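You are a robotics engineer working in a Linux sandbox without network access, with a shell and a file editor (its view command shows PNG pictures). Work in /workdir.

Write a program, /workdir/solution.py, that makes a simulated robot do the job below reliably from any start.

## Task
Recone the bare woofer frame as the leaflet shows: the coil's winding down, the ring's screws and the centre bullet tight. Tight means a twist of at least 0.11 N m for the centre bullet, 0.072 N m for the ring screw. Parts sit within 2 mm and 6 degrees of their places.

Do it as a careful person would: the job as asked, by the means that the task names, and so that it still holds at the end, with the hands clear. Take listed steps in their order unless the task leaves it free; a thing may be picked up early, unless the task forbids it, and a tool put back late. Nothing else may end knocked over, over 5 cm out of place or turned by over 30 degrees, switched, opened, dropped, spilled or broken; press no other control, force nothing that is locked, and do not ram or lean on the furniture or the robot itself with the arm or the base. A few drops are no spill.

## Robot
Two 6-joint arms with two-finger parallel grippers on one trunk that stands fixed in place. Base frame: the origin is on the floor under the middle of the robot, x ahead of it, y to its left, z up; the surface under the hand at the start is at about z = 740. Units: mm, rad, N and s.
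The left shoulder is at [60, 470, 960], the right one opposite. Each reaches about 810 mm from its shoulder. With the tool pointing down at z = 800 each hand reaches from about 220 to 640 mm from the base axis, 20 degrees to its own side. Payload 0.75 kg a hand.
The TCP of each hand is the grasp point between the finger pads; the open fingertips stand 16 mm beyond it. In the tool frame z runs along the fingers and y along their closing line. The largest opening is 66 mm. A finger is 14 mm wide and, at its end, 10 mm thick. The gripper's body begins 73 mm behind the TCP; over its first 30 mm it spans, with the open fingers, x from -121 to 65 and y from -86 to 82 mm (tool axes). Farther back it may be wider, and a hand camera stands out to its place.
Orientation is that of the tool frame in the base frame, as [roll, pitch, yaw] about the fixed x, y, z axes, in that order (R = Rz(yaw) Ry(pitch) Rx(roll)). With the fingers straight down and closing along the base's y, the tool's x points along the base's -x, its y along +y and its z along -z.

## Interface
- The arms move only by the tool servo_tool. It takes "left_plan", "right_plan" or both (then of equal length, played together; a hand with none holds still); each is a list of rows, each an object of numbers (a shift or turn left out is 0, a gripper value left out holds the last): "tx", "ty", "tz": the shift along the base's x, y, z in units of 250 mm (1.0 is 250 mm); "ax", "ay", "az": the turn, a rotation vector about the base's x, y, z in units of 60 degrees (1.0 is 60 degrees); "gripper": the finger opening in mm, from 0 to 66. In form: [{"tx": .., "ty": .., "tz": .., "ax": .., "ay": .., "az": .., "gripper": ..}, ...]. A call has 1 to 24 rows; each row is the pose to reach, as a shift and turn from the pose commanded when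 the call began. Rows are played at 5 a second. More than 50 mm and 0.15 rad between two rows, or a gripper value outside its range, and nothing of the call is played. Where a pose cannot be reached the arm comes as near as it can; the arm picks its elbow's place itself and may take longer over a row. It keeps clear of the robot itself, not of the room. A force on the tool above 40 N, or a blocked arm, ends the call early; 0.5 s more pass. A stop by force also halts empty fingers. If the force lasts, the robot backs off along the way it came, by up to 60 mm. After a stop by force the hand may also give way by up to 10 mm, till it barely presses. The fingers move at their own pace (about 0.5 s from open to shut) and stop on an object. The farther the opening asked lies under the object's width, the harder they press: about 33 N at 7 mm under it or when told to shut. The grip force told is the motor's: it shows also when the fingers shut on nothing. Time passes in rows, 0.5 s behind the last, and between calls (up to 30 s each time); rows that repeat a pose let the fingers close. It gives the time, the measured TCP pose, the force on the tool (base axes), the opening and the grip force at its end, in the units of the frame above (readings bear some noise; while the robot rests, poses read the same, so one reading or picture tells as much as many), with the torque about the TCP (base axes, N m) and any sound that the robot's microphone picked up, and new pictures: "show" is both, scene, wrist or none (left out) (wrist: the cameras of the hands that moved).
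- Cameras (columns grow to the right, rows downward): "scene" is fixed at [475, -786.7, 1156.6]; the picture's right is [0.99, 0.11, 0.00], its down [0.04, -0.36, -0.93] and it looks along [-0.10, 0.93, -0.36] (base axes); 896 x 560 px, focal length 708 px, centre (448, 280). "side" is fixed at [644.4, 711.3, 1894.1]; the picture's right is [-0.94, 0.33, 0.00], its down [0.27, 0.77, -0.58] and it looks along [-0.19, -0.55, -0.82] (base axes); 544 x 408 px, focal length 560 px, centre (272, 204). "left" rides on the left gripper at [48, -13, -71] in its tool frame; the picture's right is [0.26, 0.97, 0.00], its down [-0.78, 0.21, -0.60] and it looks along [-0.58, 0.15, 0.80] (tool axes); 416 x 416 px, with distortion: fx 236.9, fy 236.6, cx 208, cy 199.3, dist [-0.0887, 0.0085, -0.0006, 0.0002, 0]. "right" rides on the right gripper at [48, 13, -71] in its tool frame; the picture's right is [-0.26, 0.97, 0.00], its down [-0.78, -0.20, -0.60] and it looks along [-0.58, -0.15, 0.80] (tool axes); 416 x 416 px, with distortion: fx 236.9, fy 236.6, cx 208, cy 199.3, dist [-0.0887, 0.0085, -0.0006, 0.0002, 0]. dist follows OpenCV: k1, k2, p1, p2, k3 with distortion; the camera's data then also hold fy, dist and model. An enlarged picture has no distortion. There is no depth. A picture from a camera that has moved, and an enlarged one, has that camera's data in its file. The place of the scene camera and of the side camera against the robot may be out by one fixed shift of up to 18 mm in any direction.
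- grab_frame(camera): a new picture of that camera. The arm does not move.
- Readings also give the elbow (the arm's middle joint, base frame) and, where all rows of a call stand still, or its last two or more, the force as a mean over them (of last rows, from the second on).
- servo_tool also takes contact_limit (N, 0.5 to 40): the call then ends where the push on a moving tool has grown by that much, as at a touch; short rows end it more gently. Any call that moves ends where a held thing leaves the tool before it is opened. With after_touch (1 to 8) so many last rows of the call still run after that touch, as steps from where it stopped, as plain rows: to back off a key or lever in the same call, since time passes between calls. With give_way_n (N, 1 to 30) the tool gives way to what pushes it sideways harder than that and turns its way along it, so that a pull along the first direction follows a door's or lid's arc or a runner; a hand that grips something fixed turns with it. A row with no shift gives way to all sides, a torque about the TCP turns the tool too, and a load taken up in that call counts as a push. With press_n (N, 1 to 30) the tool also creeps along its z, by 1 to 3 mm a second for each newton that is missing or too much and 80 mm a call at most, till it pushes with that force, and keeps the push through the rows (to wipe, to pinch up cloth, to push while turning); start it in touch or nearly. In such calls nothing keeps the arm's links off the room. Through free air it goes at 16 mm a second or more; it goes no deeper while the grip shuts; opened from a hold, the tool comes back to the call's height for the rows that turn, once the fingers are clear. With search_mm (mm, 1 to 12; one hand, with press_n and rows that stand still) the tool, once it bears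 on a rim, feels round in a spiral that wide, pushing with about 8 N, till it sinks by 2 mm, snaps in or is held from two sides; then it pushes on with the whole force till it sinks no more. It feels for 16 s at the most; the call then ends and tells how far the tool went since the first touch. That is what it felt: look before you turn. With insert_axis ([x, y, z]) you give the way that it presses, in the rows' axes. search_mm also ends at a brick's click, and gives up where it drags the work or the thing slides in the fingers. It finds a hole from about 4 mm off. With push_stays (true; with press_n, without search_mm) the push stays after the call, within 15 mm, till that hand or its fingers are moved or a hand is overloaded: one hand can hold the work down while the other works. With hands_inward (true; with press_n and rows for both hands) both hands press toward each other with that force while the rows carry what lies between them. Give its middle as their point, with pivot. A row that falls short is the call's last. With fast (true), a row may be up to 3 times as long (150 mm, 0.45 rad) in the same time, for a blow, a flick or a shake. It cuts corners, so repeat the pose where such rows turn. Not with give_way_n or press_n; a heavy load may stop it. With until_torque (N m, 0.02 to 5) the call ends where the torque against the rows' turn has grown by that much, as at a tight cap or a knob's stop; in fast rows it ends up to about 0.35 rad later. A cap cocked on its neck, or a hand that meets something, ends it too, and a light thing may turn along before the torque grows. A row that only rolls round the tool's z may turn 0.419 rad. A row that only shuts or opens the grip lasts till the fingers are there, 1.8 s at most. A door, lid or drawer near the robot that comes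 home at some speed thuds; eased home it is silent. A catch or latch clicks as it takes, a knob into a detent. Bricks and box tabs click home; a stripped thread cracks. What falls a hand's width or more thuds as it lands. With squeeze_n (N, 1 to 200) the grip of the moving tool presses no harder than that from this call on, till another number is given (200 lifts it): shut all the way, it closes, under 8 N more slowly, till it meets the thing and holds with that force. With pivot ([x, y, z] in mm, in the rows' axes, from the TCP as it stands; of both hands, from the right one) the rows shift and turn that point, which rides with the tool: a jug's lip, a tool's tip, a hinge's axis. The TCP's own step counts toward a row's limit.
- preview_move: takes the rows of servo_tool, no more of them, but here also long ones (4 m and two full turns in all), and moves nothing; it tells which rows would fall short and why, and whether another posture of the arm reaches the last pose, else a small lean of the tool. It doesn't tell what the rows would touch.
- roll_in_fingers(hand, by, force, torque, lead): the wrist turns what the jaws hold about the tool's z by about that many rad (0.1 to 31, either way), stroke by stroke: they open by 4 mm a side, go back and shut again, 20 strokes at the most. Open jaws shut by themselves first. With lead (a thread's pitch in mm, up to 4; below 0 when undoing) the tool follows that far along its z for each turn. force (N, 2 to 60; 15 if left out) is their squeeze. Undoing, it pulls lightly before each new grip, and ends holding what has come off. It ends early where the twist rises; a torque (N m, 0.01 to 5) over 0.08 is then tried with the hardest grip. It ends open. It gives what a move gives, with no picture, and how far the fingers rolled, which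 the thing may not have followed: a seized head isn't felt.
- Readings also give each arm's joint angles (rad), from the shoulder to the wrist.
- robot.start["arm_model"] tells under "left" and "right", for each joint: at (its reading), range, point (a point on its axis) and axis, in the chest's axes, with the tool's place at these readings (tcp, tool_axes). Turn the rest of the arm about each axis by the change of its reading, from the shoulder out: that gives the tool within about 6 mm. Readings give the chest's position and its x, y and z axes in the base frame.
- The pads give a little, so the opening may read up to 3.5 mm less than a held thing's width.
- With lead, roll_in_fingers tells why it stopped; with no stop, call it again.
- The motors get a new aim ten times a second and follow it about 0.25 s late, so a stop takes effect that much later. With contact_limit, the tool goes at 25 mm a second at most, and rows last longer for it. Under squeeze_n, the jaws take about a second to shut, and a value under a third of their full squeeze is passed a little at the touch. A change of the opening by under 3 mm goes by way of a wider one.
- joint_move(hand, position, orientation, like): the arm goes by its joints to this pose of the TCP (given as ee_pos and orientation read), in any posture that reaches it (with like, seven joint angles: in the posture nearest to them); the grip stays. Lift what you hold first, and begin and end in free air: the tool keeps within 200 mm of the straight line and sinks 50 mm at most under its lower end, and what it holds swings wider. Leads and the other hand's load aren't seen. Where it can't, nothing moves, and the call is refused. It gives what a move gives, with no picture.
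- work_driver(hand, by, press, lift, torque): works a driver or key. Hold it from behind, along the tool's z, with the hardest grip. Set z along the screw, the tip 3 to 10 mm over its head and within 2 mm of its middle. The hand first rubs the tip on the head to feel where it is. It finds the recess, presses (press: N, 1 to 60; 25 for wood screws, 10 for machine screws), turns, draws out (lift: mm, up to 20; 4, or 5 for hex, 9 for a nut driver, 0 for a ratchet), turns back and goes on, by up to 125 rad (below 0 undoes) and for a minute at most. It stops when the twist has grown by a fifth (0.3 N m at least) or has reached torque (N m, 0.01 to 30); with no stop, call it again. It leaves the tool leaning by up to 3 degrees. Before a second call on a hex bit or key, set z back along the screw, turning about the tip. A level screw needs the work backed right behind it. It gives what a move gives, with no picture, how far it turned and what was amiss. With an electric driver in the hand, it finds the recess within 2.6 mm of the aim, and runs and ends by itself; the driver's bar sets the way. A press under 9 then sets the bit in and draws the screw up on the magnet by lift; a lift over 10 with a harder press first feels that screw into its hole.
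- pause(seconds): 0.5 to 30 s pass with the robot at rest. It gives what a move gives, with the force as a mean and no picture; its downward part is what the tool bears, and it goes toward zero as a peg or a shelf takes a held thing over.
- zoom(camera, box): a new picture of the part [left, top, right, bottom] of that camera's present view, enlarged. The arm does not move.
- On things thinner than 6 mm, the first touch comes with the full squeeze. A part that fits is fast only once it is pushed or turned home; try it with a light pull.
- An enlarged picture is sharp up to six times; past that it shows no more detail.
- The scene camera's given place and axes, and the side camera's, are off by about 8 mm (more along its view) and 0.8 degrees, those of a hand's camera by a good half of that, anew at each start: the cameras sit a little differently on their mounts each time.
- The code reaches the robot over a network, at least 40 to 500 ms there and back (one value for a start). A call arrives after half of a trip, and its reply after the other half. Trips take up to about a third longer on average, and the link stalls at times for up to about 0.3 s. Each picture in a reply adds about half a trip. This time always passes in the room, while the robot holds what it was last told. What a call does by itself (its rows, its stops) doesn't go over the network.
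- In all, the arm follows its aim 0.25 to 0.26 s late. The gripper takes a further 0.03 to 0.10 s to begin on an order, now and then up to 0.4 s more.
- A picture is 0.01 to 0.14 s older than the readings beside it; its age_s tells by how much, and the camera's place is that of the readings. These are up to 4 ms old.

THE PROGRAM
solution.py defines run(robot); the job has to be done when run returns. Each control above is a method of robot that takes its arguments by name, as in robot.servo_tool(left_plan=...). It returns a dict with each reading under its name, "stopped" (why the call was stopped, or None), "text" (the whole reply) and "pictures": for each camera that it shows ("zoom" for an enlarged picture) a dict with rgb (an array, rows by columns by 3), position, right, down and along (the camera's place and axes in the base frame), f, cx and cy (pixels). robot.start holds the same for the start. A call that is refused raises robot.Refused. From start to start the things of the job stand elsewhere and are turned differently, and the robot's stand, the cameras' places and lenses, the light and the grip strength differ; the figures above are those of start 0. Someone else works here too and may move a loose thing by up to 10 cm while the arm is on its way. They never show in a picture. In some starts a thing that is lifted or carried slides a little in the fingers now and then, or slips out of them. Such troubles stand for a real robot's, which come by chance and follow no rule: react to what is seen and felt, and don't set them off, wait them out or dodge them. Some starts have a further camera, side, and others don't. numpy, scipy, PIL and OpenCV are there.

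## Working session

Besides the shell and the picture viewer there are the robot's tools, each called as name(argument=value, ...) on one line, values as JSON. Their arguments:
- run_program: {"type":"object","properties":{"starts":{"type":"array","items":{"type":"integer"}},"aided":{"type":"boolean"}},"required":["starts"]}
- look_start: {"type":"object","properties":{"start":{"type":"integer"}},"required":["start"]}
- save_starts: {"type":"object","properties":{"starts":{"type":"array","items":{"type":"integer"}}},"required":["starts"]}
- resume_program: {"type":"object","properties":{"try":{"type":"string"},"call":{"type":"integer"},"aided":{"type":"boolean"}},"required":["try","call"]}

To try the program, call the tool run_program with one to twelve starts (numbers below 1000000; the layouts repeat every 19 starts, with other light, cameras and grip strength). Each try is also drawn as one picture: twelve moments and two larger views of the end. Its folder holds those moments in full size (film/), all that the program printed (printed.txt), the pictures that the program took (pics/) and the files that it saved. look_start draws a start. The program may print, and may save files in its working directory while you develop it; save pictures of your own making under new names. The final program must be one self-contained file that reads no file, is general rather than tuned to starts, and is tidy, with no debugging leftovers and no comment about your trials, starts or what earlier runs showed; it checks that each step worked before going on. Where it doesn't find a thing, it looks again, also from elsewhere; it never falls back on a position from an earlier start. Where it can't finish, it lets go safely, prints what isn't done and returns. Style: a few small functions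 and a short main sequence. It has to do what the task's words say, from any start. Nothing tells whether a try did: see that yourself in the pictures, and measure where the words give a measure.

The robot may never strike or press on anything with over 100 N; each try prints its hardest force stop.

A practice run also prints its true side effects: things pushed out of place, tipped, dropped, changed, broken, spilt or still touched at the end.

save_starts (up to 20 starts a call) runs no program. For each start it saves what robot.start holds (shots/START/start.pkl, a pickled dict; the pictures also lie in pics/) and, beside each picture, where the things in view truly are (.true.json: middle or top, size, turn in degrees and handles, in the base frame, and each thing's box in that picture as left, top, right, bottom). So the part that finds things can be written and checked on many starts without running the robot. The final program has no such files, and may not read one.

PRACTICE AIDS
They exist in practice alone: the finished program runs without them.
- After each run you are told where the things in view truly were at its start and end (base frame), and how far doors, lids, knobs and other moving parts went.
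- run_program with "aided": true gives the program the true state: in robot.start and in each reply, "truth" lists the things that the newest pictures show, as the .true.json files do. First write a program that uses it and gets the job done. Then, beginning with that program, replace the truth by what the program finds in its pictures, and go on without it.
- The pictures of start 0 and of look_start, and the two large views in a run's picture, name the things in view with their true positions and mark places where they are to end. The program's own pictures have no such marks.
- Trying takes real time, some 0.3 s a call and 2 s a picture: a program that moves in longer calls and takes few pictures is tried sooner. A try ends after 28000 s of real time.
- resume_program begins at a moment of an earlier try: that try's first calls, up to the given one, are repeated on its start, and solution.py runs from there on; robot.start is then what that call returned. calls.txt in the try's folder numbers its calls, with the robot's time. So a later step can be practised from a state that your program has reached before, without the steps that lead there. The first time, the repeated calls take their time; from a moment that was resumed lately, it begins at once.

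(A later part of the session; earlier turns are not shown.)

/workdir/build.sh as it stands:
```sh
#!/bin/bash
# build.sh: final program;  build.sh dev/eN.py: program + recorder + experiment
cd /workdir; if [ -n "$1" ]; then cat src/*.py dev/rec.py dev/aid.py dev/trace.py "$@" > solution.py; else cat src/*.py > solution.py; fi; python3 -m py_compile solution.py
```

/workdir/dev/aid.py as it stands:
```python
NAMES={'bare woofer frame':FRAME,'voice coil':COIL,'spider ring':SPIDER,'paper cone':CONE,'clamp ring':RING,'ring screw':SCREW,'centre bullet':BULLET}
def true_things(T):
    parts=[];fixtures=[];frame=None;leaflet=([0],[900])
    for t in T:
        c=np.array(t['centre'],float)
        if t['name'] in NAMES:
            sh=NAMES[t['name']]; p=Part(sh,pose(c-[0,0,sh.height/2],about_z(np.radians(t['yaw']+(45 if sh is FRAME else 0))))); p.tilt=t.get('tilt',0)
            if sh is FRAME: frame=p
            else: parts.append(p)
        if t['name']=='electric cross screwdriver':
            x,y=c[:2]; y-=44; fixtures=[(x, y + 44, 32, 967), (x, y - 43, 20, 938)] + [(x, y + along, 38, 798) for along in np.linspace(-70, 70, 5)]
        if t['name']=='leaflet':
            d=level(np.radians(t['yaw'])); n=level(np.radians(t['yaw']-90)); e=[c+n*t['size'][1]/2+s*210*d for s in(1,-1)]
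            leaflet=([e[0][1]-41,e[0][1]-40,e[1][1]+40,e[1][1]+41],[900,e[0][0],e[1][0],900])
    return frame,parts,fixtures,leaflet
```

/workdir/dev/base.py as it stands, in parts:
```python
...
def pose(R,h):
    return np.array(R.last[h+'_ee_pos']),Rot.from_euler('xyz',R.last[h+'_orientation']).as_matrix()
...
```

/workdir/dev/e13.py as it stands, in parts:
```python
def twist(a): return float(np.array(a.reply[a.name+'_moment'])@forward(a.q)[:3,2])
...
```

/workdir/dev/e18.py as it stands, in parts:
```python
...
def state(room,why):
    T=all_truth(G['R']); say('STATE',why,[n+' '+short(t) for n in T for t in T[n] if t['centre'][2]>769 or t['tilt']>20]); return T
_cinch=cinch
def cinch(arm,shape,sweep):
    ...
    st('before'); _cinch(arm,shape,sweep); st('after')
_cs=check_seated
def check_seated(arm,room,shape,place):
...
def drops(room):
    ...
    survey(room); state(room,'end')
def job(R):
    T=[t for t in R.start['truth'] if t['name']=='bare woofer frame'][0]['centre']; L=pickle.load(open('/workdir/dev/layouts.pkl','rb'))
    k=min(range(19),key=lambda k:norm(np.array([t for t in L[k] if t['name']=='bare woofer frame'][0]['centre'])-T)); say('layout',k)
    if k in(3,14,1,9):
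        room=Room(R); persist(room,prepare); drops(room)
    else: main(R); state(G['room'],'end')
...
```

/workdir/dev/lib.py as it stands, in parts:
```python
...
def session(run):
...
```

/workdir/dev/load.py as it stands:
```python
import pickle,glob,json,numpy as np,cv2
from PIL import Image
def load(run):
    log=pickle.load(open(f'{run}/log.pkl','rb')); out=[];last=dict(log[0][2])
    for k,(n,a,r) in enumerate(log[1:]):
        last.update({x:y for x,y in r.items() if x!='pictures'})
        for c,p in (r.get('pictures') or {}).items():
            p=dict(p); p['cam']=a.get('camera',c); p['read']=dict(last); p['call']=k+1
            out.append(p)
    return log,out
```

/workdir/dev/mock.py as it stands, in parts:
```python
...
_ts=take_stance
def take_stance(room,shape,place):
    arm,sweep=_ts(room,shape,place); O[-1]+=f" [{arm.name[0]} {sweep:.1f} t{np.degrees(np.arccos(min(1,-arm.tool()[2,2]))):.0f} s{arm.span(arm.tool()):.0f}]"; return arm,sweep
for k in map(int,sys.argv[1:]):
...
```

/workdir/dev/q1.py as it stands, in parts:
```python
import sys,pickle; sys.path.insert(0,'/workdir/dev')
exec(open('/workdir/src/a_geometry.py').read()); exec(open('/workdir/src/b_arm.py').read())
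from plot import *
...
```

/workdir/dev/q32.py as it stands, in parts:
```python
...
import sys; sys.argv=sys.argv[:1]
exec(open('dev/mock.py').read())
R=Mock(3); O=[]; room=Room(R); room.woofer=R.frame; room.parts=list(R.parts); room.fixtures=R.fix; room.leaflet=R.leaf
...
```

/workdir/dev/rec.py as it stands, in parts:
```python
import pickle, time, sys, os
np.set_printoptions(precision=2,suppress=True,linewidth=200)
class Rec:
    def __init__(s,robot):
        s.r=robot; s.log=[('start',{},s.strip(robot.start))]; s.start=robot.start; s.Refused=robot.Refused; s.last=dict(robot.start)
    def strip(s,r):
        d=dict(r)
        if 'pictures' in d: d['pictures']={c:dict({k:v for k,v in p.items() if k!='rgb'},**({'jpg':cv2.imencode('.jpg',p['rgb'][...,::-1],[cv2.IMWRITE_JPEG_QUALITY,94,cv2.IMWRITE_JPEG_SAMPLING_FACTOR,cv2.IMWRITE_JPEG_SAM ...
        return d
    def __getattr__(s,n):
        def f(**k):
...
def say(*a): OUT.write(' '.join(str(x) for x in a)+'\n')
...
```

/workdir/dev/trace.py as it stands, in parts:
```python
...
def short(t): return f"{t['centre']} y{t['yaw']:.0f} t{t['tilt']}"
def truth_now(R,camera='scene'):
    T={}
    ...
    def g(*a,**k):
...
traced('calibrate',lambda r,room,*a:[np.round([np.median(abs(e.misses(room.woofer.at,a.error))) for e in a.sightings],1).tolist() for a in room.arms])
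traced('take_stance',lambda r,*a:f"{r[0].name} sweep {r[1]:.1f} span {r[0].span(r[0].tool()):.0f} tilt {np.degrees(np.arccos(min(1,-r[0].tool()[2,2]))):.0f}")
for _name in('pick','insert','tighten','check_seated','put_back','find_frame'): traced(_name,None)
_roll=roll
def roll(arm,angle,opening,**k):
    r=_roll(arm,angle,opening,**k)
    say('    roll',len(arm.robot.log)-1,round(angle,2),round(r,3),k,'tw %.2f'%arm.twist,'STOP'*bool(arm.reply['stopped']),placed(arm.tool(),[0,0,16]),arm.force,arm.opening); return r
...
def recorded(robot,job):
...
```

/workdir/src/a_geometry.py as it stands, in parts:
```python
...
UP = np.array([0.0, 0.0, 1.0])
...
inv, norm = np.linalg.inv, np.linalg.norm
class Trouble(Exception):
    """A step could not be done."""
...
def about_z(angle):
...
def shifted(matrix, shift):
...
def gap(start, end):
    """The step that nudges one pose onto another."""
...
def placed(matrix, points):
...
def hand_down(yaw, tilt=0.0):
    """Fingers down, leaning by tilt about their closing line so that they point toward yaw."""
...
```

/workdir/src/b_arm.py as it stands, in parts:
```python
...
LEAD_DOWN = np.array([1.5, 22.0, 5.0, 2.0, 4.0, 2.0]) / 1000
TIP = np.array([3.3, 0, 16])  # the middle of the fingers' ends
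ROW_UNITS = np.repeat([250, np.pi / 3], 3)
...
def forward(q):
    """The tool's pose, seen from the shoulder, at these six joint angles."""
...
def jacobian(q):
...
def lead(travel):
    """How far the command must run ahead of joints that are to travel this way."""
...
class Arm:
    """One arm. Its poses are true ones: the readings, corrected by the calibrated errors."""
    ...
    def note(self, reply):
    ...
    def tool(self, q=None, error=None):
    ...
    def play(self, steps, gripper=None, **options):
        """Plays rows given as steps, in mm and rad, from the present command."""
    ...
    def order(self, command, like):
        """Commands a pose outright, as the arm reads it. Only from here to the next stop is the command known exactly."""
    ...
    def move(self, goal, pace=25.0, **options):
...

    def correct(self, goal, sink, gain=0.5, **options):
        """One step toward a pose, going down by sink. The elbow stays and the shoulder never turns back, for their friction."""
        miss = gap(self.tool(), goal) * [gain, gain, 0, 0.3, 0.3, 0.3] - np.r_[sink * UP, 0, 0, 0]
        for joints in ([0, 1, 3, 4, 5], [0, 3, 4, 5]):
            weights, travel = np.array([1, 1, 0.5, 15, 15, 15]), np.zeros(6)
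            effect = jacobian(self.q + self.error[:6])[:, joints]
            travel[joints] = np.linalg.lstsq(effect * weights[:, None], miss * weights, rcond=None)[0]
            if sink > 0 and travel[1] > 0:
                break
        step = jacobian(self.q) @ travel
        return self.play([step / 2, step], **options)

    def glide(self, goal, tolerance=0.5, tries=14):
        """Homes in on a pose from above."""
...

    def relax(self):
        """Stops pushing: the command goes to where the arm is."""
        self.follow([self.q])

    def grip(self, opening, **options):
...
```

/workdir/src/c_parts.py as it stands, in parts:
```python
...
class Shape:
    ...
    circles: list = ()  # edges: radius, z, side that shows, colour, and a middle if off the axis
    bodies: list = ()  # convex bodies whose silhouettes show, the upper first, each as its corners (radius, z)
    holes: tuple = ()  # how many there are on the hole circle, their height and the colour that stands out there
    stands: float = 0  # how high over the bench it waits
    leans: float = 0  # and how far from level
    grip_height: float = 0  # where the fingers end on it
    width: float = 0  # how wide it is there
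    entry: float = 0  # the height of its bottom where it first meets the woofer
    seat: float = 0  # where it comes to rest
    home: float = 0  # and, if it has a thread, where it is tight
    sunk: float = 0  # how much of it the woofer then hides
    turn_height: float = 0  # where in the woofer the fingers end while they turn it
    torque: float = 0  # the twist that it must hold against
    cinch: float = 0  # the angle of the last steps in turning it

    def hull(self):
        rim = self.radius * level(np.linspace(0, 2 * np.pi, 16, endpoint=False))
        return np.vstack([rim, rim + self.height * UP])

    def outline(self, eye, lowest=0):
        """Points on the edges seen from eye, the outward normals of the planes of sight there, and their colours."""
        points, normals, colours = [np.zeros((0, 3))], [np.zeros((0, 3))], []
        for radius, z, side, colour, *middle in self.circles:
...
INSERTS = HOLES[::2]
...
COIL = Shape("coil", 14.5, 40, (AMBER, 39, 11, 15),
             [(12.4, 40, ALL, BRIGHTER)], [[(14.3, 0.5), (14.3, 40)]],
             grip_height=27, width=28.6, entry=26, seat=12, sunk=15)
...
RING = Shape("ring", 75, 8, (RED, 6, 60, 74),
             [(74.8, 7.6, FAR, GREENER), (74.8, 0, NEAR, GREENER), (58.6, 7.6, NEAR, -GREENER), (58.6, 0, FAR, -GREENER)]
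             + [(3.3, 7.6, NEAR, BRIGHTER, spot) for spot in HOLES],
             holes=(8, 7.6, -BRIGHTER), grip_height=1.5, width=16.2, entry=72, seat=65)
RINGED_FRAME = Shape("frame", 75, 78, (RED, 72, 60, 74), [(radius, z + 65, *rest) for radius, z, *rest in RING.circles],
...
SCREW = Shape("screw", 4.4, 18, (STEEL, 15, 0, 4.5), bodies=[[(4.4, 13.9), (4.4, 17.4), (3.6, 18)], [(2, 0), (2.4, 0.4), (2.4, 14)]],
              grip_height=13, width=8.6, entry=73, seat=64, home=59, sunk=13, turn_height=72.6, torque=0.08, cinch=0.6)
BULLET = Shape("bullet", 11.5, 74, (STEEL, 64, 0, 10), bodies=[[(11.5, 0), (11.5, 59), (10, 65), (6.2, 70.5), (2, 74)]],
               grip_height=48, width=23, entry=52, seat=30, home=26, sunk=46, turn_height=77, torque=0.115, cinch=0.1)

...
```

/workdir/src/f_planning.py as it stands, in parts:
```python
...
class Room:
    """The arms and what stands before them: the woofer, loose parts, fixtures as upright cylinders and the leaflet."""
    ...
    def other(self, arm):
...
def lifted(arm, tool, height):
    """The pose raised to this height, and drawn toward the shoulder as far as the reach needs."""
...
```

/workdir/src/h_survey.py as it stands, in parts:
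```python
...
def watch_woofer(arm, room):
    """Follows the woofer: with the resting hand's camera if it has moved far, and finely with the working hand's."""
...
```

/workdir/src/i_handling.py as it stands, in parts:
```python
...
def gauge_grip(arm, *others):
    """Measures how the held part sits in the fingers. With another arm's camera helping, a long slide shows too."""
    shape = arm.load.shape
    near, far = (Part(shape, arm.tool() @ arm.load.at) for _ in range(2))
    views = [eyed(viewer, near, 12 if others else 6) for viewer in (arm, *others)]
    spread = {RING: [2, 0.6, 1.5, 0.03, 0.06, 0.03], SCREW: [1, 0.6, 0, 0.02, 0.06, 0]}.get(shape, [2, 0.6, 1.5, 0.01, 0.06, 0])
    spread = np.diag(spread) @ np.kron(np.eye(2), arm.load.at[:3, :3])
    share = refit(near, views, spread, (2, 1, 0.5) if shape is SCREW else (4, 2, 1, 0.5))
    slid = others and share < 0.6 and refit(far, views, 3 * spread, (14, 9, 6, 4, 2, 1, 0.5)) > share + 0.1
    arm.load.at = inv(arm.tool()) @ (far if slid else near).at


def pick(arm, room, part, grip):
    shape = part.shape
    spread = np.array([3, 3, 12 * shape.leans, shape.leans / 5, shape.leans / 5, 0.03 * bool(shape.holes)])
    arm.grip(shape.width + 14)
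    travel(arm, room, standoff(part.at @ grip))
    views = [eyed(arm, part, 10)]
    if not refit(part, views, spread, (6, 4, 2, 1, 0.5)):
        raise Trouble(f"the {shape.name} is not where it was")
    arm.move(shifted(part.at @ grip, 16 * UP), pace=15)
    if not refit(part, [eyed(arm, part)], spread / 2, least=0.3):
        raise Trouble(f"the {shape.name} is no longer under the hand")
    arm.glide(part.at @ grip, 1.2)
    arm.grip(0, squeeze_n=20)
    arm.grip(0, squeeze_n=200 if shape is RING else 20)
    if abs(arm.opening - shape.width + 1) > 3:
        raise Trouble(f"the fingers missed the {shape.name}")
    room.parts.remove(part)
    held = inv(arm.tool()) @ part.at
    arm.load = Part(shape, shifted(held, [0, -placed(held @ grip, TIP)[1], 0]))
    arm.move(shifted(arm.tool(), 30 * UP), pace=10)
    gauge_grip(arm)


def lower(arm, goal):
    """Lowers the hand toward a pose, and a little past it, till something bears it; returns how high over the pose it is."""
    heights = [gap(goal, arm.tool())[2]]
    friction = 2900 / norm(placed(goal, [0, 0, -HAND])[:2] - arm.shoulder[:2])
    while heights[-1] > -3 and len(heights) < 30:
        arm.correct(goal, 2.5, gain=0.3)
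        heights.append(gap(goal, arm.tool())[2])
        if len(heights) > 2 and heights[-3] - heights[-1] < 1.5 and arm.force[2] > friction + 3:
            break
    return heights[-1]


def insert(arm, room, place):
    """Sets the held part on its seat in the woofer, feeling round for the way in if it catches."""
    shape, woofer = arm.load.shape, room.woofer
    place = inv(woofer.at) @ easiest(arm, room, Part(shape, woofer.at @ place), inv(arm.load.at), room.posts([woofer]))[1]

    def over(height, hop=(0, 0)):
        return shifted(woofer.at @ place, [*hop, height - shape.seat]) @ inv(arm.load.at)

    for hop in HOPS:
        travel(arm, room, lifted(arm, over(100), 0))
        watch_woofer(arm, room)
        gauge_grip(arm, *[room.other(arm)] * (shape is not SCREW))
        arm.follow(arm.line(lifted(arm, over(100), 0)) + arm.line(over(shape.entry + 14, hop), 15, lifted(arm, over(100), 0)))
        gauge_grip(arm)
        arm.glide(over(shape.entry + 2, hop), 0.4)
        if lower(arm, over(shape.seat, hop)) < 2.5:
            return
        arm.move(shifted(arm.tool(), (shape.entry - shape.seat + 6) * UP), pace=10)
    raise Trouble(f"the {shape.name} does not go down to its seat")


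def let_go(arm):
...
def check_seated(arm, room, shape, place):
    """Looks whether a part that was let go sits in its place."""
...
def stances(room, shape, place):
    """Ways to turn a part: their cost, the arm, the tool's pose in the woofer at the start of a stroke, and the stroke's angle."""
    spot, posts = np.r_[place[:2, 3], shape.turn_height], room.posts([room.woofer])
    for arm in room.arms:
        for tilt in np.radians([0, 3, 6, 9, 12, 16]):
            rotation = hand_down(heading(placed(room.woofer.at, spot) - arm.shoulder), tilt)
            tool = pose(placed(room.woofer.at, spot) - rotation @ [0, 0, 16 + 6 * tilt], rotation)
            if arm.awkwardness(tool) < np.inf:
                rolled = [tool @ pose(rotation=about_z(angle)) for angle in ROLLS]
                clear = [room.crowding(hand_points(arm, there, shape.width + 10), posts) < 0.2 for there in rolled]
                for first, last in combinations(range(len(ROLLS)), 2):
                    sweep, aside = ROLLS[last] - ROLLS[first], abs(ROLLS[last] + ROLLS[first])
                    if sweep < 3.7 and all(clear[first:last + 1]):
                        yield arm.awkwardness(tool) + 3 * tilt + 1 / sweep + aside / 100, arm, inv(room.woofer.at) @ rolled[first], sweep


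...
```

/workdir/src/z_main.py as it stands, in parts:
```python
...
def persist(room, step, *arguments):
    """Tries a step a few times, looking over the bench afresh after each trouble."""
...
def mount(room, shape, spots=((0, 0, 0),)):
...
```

```bash
cd /workdir; cat > dev/q33.py <<'E'
exec(open('/workdir/dev/lib.py').read())
import re
for run in sorted(glob.glob('runs/028_start*'))+['runs/026_start%d'%k for k in (9,12,15,16,18,1,2,5,7)]:
    L=open(run+'/out.txt',errors='ignore').read().split('\n'); log,arms,F,V,tags=session(run); cur=None; out=[]
    for i,l in enumerate(L):
        if l.startswith('> plan') or l.startswith('> take_st'): cur=None
        if l.startswith('  fit pick ring'): cur='ring'; pk=None
        if cur and l.startswith('    grip') and pk is None:
            c=int(l.split()[1]); n,k,r=log[c]; a=arms['left' if 'left_plan' in k else 'right']; a.note(r); pk=placed(a.tool(),TIP)[2]-740; out.append('PICK %.1f t%.0f'%(pk,np.degrees(np.arccos(-a.tool()[2,2]))))
        if cur and l.startswith('< lower'):
            c=int([x for x in L[:i] if x.startswith('      c l')][-1].split()[2]); n,k,r=log[c]; a=arms['left' if 'left_plan' in k else 'right']; a.note(r)
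            out.append('%s@%.1f'%(l.split()[2],placed(a.tool(),TIP)[2]-740))
    print(run[5:],*out)
E
python3 dev/q33.py
```

```text
028_start1
028_start10 PICK 1.8 t0 2.63@68.5 1.62@67.9
028_start12 PICK 1.1 t0 PICK 1.7 t1 3.85@69.0 4.39@69.0 4.54@69.1 4.23@69.3 4.15@69.2 5.02@69.3 4.72@69.3 5.69@70.7 4.93@69.7 1.8@1.4 PICK 0.4 t0 PICK 1.2 t0 4.63@69.0 7.6@71.6 4.87@69.3 6.2@70.7 5.49@69.6 5.46@69.1 3.93@68.9 5.08@69.4 5.21@70.3 3.69@3.6
028_start14
028_start2 PICK 1.8 t24 0.58@68.9
028_start3
028_start4 PICK 1.1 t0 2.57@69.0 3.79@70.0 3.03@69.2
028_start5 PICK 1.4 t1 1.07@68.4
028_start6 PICK 0.7 t1 3.14@68.6 3.04@68.6 2.41@68.6
028_start7 PICK 1.4 t1 4.1@68.4 4.01@68.3 4.54@68.7 4.51@68.6 4.31@71.1 6.18@73.0 2.64@69.4 2.95@69.4 3.02@69.6 2.15@3.7 PICK 1.4 t1 2.1@68.2
028_start8 PICK 1.8 t0 2.93@68.4 5.82@71.1 2.51@68.5 4.81@70.8 3.37@68.4 5.84@73.4 3.3@68.8 4.5@70.5 2.07@68.7
028_start9
026_start9
026_start12
026_start15
026_start16
026_start18
026_start1 PICK 1.6 t0 -0.07@66.2
026_start2 PICK 2.0 t24 PICK 2.1 t24 0.04@67.0
026_start5 PICK 0.8 t0 0.17@66.0
026_start7 PICK 1.2 t0 PICK 1.7 t0 4.39@70.2
```

```bash
cd /workdir; python3 - <<'E'
import json,cv2,numpy as np,glob
ims=[]
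for k in range(19):
    for cam in('scene','left','right'):
        f=f'shots/{k}/pics/000_{cam}'
        d=json.load(open(f+'.true.json')); d=d if isinstance(d,list) else d.get('things',d)
        for t in d:
            if t['name']=='paper cone':
                l,tp,r,b=t['box']
                if r-l>110 and l>=0: ims.append((r-l,k,cam,t['tilt'],cv2.imread(f+'.png')[max(tp-8,0):b+8,max(l-8,0):r+8]))
ims.sort(key=lambda x:-x[0]); print([x[:4] for x in ims])
out=[cv2.resize(np.clip(x[4].astype(float)*2.2,0,255).astype(np.uint8),(800,400),interpolation=cv2.INTER_CUBIC) for x in ims[:4]]
cv2.imwrite('v/a.png',np.vstack([np.hstack(out[:2]),np.hstack(out[2:4])]))
E
```

```text
Traceback (most recent call last):
  File "<stdin>", line 9, in <module>
KeyError: 'box'
```

```bash
cd /workdir; for r in runs/028_start*; do echo $r $(grep -a END $r/out.txt) $(grep -a '> take_stance' $r/out.txt | head -1) ; done; grep -a '^> ' runs/028_start6/out.txt | awk '{print $2,$5,$7}' | tr '\n' ';' | cut -c1-2500
```

```text
runs/028_start1 END t 953.0 w 973
runs/028_start10 END t 775.9 w 1191 > take_stance 390 t 582.4 w 788 cpu 46 screw
runs/028_start12 END t 1244.7 w 1857
runs/028_start14 END t 905.4 w 920
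runs/028_start2 END t 1151.8 w 2684 > take_stance 380 t 549.5 w 721 cpu 45 screw
runs/028_start3 END t 709.5 w 740
runs/028_start4 END t 1145.2 w 1349
runs/028_start5 END t 1149.7 w 1556 > take_stance 524 t 898.1 w 1103 cpu 58 screw
runs/028_start6 END t 1522.1 w 4332 > take_stance 409 t 574.5 w 788 cpu 46 screw
runs/028_start7 END t 1109.8 w 1606 > take_stance 658 t 869.8 w 1275 cpu 55 screw
runs/028_start8 END t 1510.8 w 4129 > take_stance 527 t 753.7 w 1071 cpu 52 screw
runs/028_start9 END t 801.0 w 864
find_frame 0.0 0;calibrate 14.8 16;survey 107.2 138;calibrate 141.5 180;plan 230.4 278;pick 230.4 279;insert 260.9 311;lower 278.5 336;check_seated 292.4 355;plan 292.4 360;pick 292.4 360;insert 322.9 397;lower 344.9 434;check_seated 360.7 461;plan 360.7 466;pick 360.7 466;insert 391.9 498;lower 411.5 527;check_seated 424.7 549;plan 424.7 554;pick 424.7 554;insert 454.3 584;lower 473.3 610;lower 495.6 651;lower 513.9 687;check_seated 524.1 708;plan 524.1 712;pick 524.1 715;insert 549.6 739;lower 561.8 758;check_seated 574.5 784;tighten 574.5 788;take_stance 574.5 788;survey 617.2 933;tighten 646.5 964;take_stance 646.5 964;check_seated 778.7 1709;plan 778.7 1713;pick 778.7 1715;insert 809.2 1747;lower 830.9 1787;check_seated 843.0 1810;tighten 843.0 1813;take_stance 843.0 1813;check_seated 943.3 2365;plan 943.3 2368;pick 943.3 2370;insert 969.5 2395;lower 984.3 2426;check_seated 995.3 2455;tighten 995.3 2460;take_stance 995.3 2460;check_seated 1225.2 3712;plan 1225.2 3716;pick 1225.2 3716;insert 1246.0 3740;lower 1264.2 3774;lower 1282.8 3822;lower 1297.0 3860;check_seated 1309.2 3890;tighten 1309.2 3895;take_stance 1309.2 3895;survey 1340.1 4039;tighten 1368.0 4077;take_stance 1368.0 4077;survey 1399.6 4143;tighten 1426.6 4176;take_stance 1426.6 4176;survey 1456.8 4221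;tighten 1484.8 4258;take_stance 1484.8 4258;
```

```bash
cd /workdir; rm -rf src_028; cp -r src src_028; python3 - <<'E'
import re
def sub(f,a,b):
    s=open(f).read(); assert s.count(a)==1,(f,a,s.count(a)); open(f,'w').write(s.replace(a,b))
f='src/b_arm.py'
sub(f,'''TIP = np.array''','''EASE = np.array([0, -7.0, -1.0, 0, 0, 0]) / 1000  # and at which it is pressed neither way
TIP = np.array''')
sub(f,'''    def correct(self, goal, sink, gain=0.5, **options):
        """One step toward a pose, going down by sink. The elbow stays and the shoulder never turns back, for their friction."""
        miss = gap(self.tool(), goal) * [gain, gain, 0, 0.3, 0.3, 0.3] - np.r_[sink * UP, 0, 0, 0]
        for joints in ([0, 1, 3, 4, 5], [0, 3, 4, 5]):
            weights, travel = np.array([1, 1, 0.5, 15, 15, 15]), np.zeros(6)
            effect = jacobian(self.q + self.error[:6])[:, joints]
            travel[joints] = np.linalg.lstsq(effect * weights[:, None], miss * weights, rcond=None)[0]
            if sink > 0 and travel[1] > 0:
                break
        step = jacobian(self.q) @ travel
        return self.play([step / 2, step], **options)
''','''    def travel(self, step, joints):
        """How far these joints must turn to make a small step."""
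        weights, travel = np.array([1, 1, 0.5, 15, 15, 15]), np.zeros(6)
        effect = jacobian(self.q + self.error[:6])[:, joints]
        travel[joints] = np.linalg.lstsq(effect * weights[:, None], step * weights, rcond=None)[0]
        return travel

    def correct(self, goal, sink, gain=0.5):
        """One step toward a pose, going down by sink. The elbow stays and the shoulder never turns back, for their friction."""
        miss = gap(self.tool(), goal) * [gain, gain, 0, 0.3, 0.3, 0.3] - np.r_[sink * UP, 0, 0, 0]
        travel = self.travel(miss, [0, 1, 3, 4, 5])
        step = jacobian(self.q) @ (travel if sink > 0 and travel[1] > 0 else self.travel(miss, [0, 3, 4, 5]))
        self.play([step / 2, step])
''')
sub(f,'''    def relax(self):''','''    def hover(self, goal, tries=4):
        """Homes in on a near pose without the shoulder, and leaves the joints at ease, so that the hand does not creep."""
        for count in range(tries):
            miss, command = gap(self.tool(), goal), forward(self.q + self.lag)
            if norm(miss[:2]) < 0.8 and abs(miss[2]) < 0.5 and abs(self.lag[1] - EASE[1]) < 0.012:
                break
            travel = self.travel(miss, [0, 2, 3, 4, 5])
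            led, eased = (gap(command, forward(self.q + travel + EASE + share * lead(travel))) for share in (1 + 0.2 * count, 0))
            self.play([led, led, eased])

    def relax(self):''')
f='src/c_parts.py'
sub(f,'''    seat: float = 0  # where it comes to rest
''','''    seat: float = 0  # where it comes to rest
    drop: float = -3  # how high over that the fingers stop lowering it
''')
sub(f,'''    torque: float = 0  # the twist that it must hold against
    cinch: float = 0  # the angle of the last steps in turning it
''','''    torque: float = 0  # the twist that it must hold against, over and above the wrist's friction of about 0.13 N m
    pace: float = 0  # the angle of a row in trying that
    cinch: float = 0  # and the angle by which it is then turned on
''')
sub(f,'entry=72, seat=65)','entry=72, seat=65, drop=2.5)')
sub(f,'turn_height=72.6, torque=0.08, cinch=0.6)','turn_height=74, torque=0.03, pace=0.4, cinch=2.4)')
sub(f,'turn_height=77, torque=0.115, cinch=0.1)','turn_height=77, torque=0.06, pace=0.06, cinch=0.12)')
f='src/i_handling.py'
s=open(f).read(); i=s.index('def roll(')
s=s[:i]+'''def roll(arm, angle, opening, pace=0.4, **options):
    """Opens or shuts the fingers and turns the hand about them; returns how far it turned."""
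    count, start = int(abs(angle) / pace) + 1, arm.q[5]
    steps = [np.r_[0, 0, 0, arm.command[:3, 2] * angle * i / count] for i in range(count + 1)]
    arm.play(steps[:1] + steps[:23], gripper=opening, **options)
    return arm.q[5] - start


def take_stance(room, shape, place):
    """Brings the open fingers down round a threaded part; returns the arm, its pose and the angle of its strokes."""
    _, arm, tool, sweep = min(stances(room, shape, place), key=lambda option: option[0], default=[None] * 4)
    if not arm:
        raise Trouble(f"no arm can turn the {shape.name}")
    arm.grip(shape.width + 16)
    travel(arm, room, lifted(arm, shifted(room.woofer.at @ tool, 45 * UP), 0))
    arm.order(forward(arm.q), arm.angles)
    watch_woofer(arm, room)
    tool = room.woofer.at @ tool
    arm.move(shifted(tool, 3 * UP), pace=12)
    arm.hover(shifted(tool, UP))
    arm.grip(shape.width + 6)
    if shape is SCREW:
        arm.hover(shifted(tool, -2.6 * UP))
        tool = shifted(tool, np.clip(gap(tool, arm.tool())[2] + 1.4, -1, 1) * UP)
    return arm, tool, sweep


def stroke(arm, shape, tool, sweep, pace):
    """Grips and turns till the part holds against its twist. Returns the angle turned, whether it held and where its axis is."""
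    arm.hover(tool)
    arm.grip(0, squeeze_n=200)
    if abs(arm.opening - shape.width + 1) > 3:
        raise Trouble(f"the fingers missed the {shape.name}")
    command, first = arm.command, arm.tool()
    turned, held = roll(arm, sweep, 0, pace, until_torque=shape.torque), bool(arm.reply["stopped"])
    middle = (placed(first, [0, 0, 16]) + placed(arm.tool(), [0, 0, 16])) / 2
    if held:  # the stop has turned it back a little
        arm.order(command @ pose(rotation=about_z(turned)), arm.angles)
        roll(arm, min(shape.cinch, max(sweep - turned, 0.1)), 0)
    return turned, held, middle


def run_down(arm, shape, tool, sweep):
    """Turns a part down its thread, stroke by stroke, till it holds against its twist twice running."""
    angle, held_before = arm.q[5], False
    for _ in range(int(60 / sweep) + 3):
        turned, held, middle = stroke(arm, shape, tool, sweep, shape.pace if held_before else 0.4)
        if held and held_before and turned < 1:
            return
        tool, held_before = shifted(tool, (middle - placed(tool, [0, 0, 16])) * [0.7, 0.7, 0]), held
        roll(arm, angle - arm.q[5], shape.width + 6)
    raise Trouble(f"the {shape.name} does not get tight")


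def tighten(room, shape, place):
    arm, tool, sweep = take_stance(room, shape, place)
    try:
        run_down(arm, shape, tool, sweep)
    finally:
        let_go(arm)
    check_seated(arm, room, shape, shifted(place, (shape.home - shape.seat) * UP))
'''
open(f,'w').write(s)
sub(f,'''    spread = np.diag(spread) @''','''    spread = np.diag(np.multiply(spread, 1 if others or shape is not RING else [1, 1, 0, 0, 0, 1])) @''')
sub(f,'squeeze_n=200 if shape is RING else 20','squeeze_n=200 if shape in (RING, SCREW) else 20')
sub(f,'''def lower(arm, goal):
    """Lowers the hand toward a pose, and a little past it, till something bears it; returns how high over the pose it is."""''','''def lower(arm, goal, till=-3):
    """Lowers the hand till something bears it, or it is only so high over a pose; returns how high it is."""''')
sub(f,'heights[-1] > -3 and','heights[-1] > till and')
sub(f,'if lower(arm, over(shape.seat, hop)) < 2.5:','if lower(arm, over(shape.seat, hop), shape.drop) < max(shape.drop, 0) + 2.5:')
sub(f,'[0, 0, 16 + 6 * tilt]','[0, 0, 16 + 10 * tilt]')
f='dev/trace.py'
sub(f,'''lambda r,*a:f"{r[0].name} sweep {r[1]:.1f} span''','''lambda r,*a:f"{r[0].name} z {placed(r[1],[0,0,16])[2]:.1f} sweep {r[2]:.1f} span''')
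sub(f,'''def roll(arm,angle,opening,**k):
    r=_roll(arm,angle,opening,**k)''','''def roll(arm,angle,opening,*p,**k):
    r=_roll(arm,angle,opening,*p,**k)''')
s=open(f).read()+'''_h=Arm.hover
def _hover(a,goal,*p,**k):
    m=gap(goal,a.tool())[:3]; n=len(a.robot.log); _h(a,goal,*p,**k); g=gap(goal,a.tool()); say('      h',n,len(a.robot.log)-n,m,'->',g[:3],round(np.degrees(norm(g[3:])),1),(a.lag*1000).round()[:5])
Arm.hover=_hover
'''
open(f,'w').write(s)
f='dev/mock.py'
sub(f,'''    arm,sweep=_ts(room,shape,place);''','''    arm,tool,sweep=_ts(room,shape,place);''')
sub(f,'return arm,sweep','return arm,tool,sweep')
E
cat > dev/e19.py <<'E'
# ring + two screws with torque scans; electric driver as a reference; forced drops with close views
def near_state(room,arm,why):
    T=truth_now(G['R'],room.other(arm).name); c=arm.tool()[:3,3]; F=T.get('frame',[None])[0]
    S=[t for t in T.get('screw',[])+T.get('bullet',[]) if norm((t['centre']-c)[:2])<14 and t['centre'][2]>790]
    say('   ST',why,[short(t) for t in S+[F] if t],[(t['yaw']-F['yaw'])%360 for t in S if F])
_stroke=stroke
def stroke(arm,*a):
    r=_stroke(arm,*a); near_state(G['room'],arm,f'turned {r[0]:.2f} held {r[1]}'); return r
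_gg=gauge_grip
def gauge_grip(arm,*o):
    was=arm.load.at; _gg(arm,*o)
    if arm.load.shape is SCREW: arm.load.at=was
_rd=run_down
def run_down(arm,shape,tool,sweep):
    angle=arm.q[5]; near_state(G['room'],arm,'start')
    try: _rd(arm,shape,tool,sweep)
    except Trouble as t: say('TROUBLE',t)
    if shape is not SCREW or G.get('scanned'): return
    G['scanned']=1; keep=shape.torque,shape.cinch; tool=shifted(tool,gap(tool,arm.tool())[:3]*[1,1,0])
    try:
        for dz in(0,.9,-.7):
            for T in(.04,.06,.08,.11):
                shape.torque=T; shape.cinch=.8; roll(arm,angle-arm.q[5],shape.width+6); say('SCAN',dz,T)
                t,held,mid=stroke(arm,shape,shifted(tool,dz*UP),min(sweep,2.4),.4); tool=shifted(tool,(mid-placed(tool,[0,0,16]))*[.7,.7,0])
                if not held: break
    except Trouble as t: say('TROUBLE',t)
    shape.torque,shape.cinch=keep
def raw_truth(R):
    T=[]
    for cam in('scene','left'): T+=R.grab_frame(camera=cam).get('truth',[])
    return T
def drive(room,places):
    R=G['R']; arm=room.arms[1]; T=raw_truth(R); get=lambda n:[t for t in T if t['name']==n]
    off=room.woofer.middle()-get('bare woofer frame')[0]['centre']; off[2]=0
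    c=np.array(get('electric cross screwdriver')[0]['centre'])+off; tool=pose([c[0]+3,c[1],918],hand_down(0))
    arm.grip(66); keep=room.fixtures; travel(arm,room,shifted(tool,85*UP)); arm.move(shifted(tool,12*UP),pace=12); arm.glide(tool,1.); arm.grip(0,squeeze_n=200); arm.grip(0)
    arm.move(shifted(arm.tool(),100*UP),pace=10); say('DRIVER up',arm.tool()[:3,3],arm.force)
    for place in places:
        spot=placed(room.woofer.at,place[:3,3]); goal=pose([spot[0]+3,spot[1],1012],hand_down(0)); arm.move(goal,pace=15)
        for i in range(3):
            T=raw_truth(R); S=min(get('ring screw'),key=lambda t:norm(t['centre']-spot)); tip=get('electric cross screwdriver shaft')[0]
            d=np.array(S['centre'])+[0,0,9+(10,7,5)[i]]-tip['pivot']; say('DRIVER aim',short(S),tip['pivot'],tip['axis'],d,get('bare woofer frame')[0]['yaw']); goal=shifted(arm.tool(),d); arm.hover(goal)
        try: r=arm.note(R.work_driver(hand='right',by=60,press=12,lift=4,torque=1.0))
        except R.Refused as e: say('REFUSED',e)
        T=raw_truth(R); S=min(get('ring screw'),key=lambda t:norm(t['centre']-spot)); F=get('bare woofer frame')[0]; say('DRIVER done',short(S),short(F),(S['yaw']-F['yaw'])%360)
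        arm.move(shifted(arm.tool(),20*UP),pace=10)
def job(R):
    T=[t for t in R.start['truth'] if t['name']=='bare woofer frame'][0]['centre']; L=pickle.load(open('/workdir/dev/layouts.pkl','rb'))
    k=min(range(19),key=lambda k:norm(np.array([t for t in L[k] if t['name']=='bare woofer frame'][0]['centre'])-T)); say('layout',k)
    room=Room(R)
    try:
        persist(room,prepare)
        if k in(3,14,9): return drops(room)
        if k==10:
            mount(room,COIL); mount(room,BULLET)
        mount(room,RING)
        places=sorted([pose(spot+SCREW.seat*UP) for spot in INSERTS],key=lambda p:norm(placed(room.woofer.at,p[:3,3])-room.arms[1].shoulder))
        if k in(12,8,6):
            mount(room,SCREW,[INSERTS[np.argmin(norm(INSERTS[:,:2]-places[1][:2,3],axis=1))]])
            persist(room,fit_part,SCREW,places[:1]); drive(room,places[:2])
        else:
            far=sorted(INSERTS,key=lambda s:-min(norm(placed(room.woofer.at,s)-a.shoulder) for a in room.arms))
            mount(room,SCREW,far[:1]); mount(room,SCREW,far[2:3])
            if k!=10: persist(room,fit_part,SCREW,[pose(far[1]+SCREW.seat*UP)])
    except Trouble as t: say('STOP',t)
    state(room,'end')
def run(robot): recorded(robot,job)
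E
python3 - <<'E'
s=open('/workdir/dev/e18.py').read()
a=s.index('_cinch=cinch'); b=s.index('_cs=check_seated'); c=s.index('def job(')
open('/workdir/dev/common.py','w').write(s[:a]+s[b:c])
E
./build.sh dev/common.py dev/e19.py; python3 dev/mock.py 4 12
```

```text
Traceback (most recent call last):
  File "/workdir/dev/mock.py", line 64, in <module>
    R=Mock(k); O=[]; SIGHTS.clear(); t0=time.time(); CUR[0]=None; run(R)
                                                                  ~~~^^^
  File "/workdir/src/z_main.py", line 30, in run
    mount(room, left[0], INSERTS if left[0] is SCREW else np.zeros((1, 3)))
    ~~~~~^^^^^^^^^^^^^^^^^^^^^^^^^^^^^^^^^^^^^^^^^^^^^^^^^^^^^^^^^^^^^^^^^^
  File "/workdir/src/z_main.py", line 22, in mount
    persist(room, tighten, shape, place)
    ~~~~~~~^^^^^^^^^^^^^^^^^^^^^^^^^^^^^
  File "/workdir/src/z_main.py", line 9, in persist
    return step(room, *arguments)
  File "/workdir/src/i_handling.py", line 200, in tighten
    run_down(arm, shape, tool, sweep)
    ~~~~~~~~^^^^^^^^^^^^^^^^^^^^^^^^^
  File "/workdir/src/i_handling.py", line 189, in run_down
    turned, held, middle = stroke(arm, shape, tool, sweep, shape.pace if held_before else 0.4)
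                           ~~~~~~^^^^^^^^^^^^^^^^^^^^^^^^^^^^^^^^^^^^^^^^^^^^^^^^^^^^^^^^^^^^^
  File "/workdir/src/i_handling.py", line 172, in stroke
    arm.hover(tool)
    ~~~~~~~~~^^^^^^
  File "/workdir/src/b_arm.py", line 174, in hover
    self.play([led, led, eased])
    ~~~~~~~~~^^^^^^^^^^^^^^^^^^^
  File "/workdir/src/b_arm.py", line 105, in play
    reply = self.note(self.robot.servo_tool(**{self.name + "_plan": rows}, **options))
                      ~~~~~~~~~~~~~~~~~~~~~^^^^^^^^^^^^^^^^^^^^^^^^^^^^^^^^^^^^^^^^^^
  File "/workdir/dev/mock.py", line 23, in servo_tool
    assert norm(g[:3])<=50 and norm(g[3:])<=(.419 if pure else .15),(g,sys._getframe(2).f_code.co_name); P=T
           ^^^^^^^^^^^^^^^^^^^^^^^^^^^^^^^^^^^^^^^^^^^^^^^^^^^^^^^^
AssertionError: (array([-5.19,  6.23, 18.45,  0.21,  0.16, -0.  ]), 'hover')
```

```bash
cd /workdir && ls && ls src dev runs | head -120 && wc -l src/*.py && cat build.sh
```

```text
__pycache__
build.sh
dev
mont.py
pics
runs
shots
solution.py
src
src_026
src_028
start0
v
dev:
aid.py
base.py
cal.pkl
cal.py
cal2.py
cal3.py
common.py
e1.py
e10.py
e11.py
e12.py
e13.py
e14.py
e15.py
e16.py
e17.py
e18.py
e19.py
e2.py
e3.py
e4.py
e5.py
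e6.py
e7.py
e8.py
e9.py
geo.py
h1.py
h2.py
jl.py
kin.py
layouts.pkl
lib.py
load.py
mock.py
p5.py
play.py
play2.py
play3.py
plot.py
q1.py
q10.py
q11.py
q12.py
q13.py
q14.py
q15.py
q16.py
q17.py
q18.py
q19.py
q2.py
q20.py
q21.py
q22.py
q23.py
q24.py
q25.py
q26.py
q27.py
q28.py
q29.py
q3.py
q30.py
q31.py
q32.py
q33.py
q4.py
q5.py
q6.py
q7.py
q8.py
q9.py
rec.py
sh2.py
show.py
st.py
sv.py
t1.py
trace.py

runs:
002_start1
003_start1
004_start0
004_start10
005_start1
006_start1
006_start20
007_start1
008_start1
009_start7
010_start7
011_start10
012_start1
013_start1
014_start1
015_start1
016_start1
017_start1
018_start1
019_start1
020_start1
021_start1
022_start1
023_start1
024_start0
024_start1
024_start11
024_start14
024_start15
024_start17
024_start2
024_start3
024_start4
024_start5
024_start6
024_start8
025_start10
   86 src/a_geometry.py
  181 src/b_arm.py
  133 src/c_parts.py
  133 src/d_vision.py
   95 src/e_finding.py
  147 src/f_planning.py
   69 src/g_calibrate.py
   57 src/h_survey.py
  203 src/i_handling.py
   35 src/z_main.py
 1139 total
#!/bin/bash
# build.sh: final program;  build.sh dev/eN.py: program + recorder + experiment
cd /workdir; if [ -n "$1" ]; then cat src/*.py dev/rec.py dev/aid.py dev/trace.py "$@" > solution.py; else cat src/*.py > solution.py; fi; python3 -m py_compile solution.py
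```

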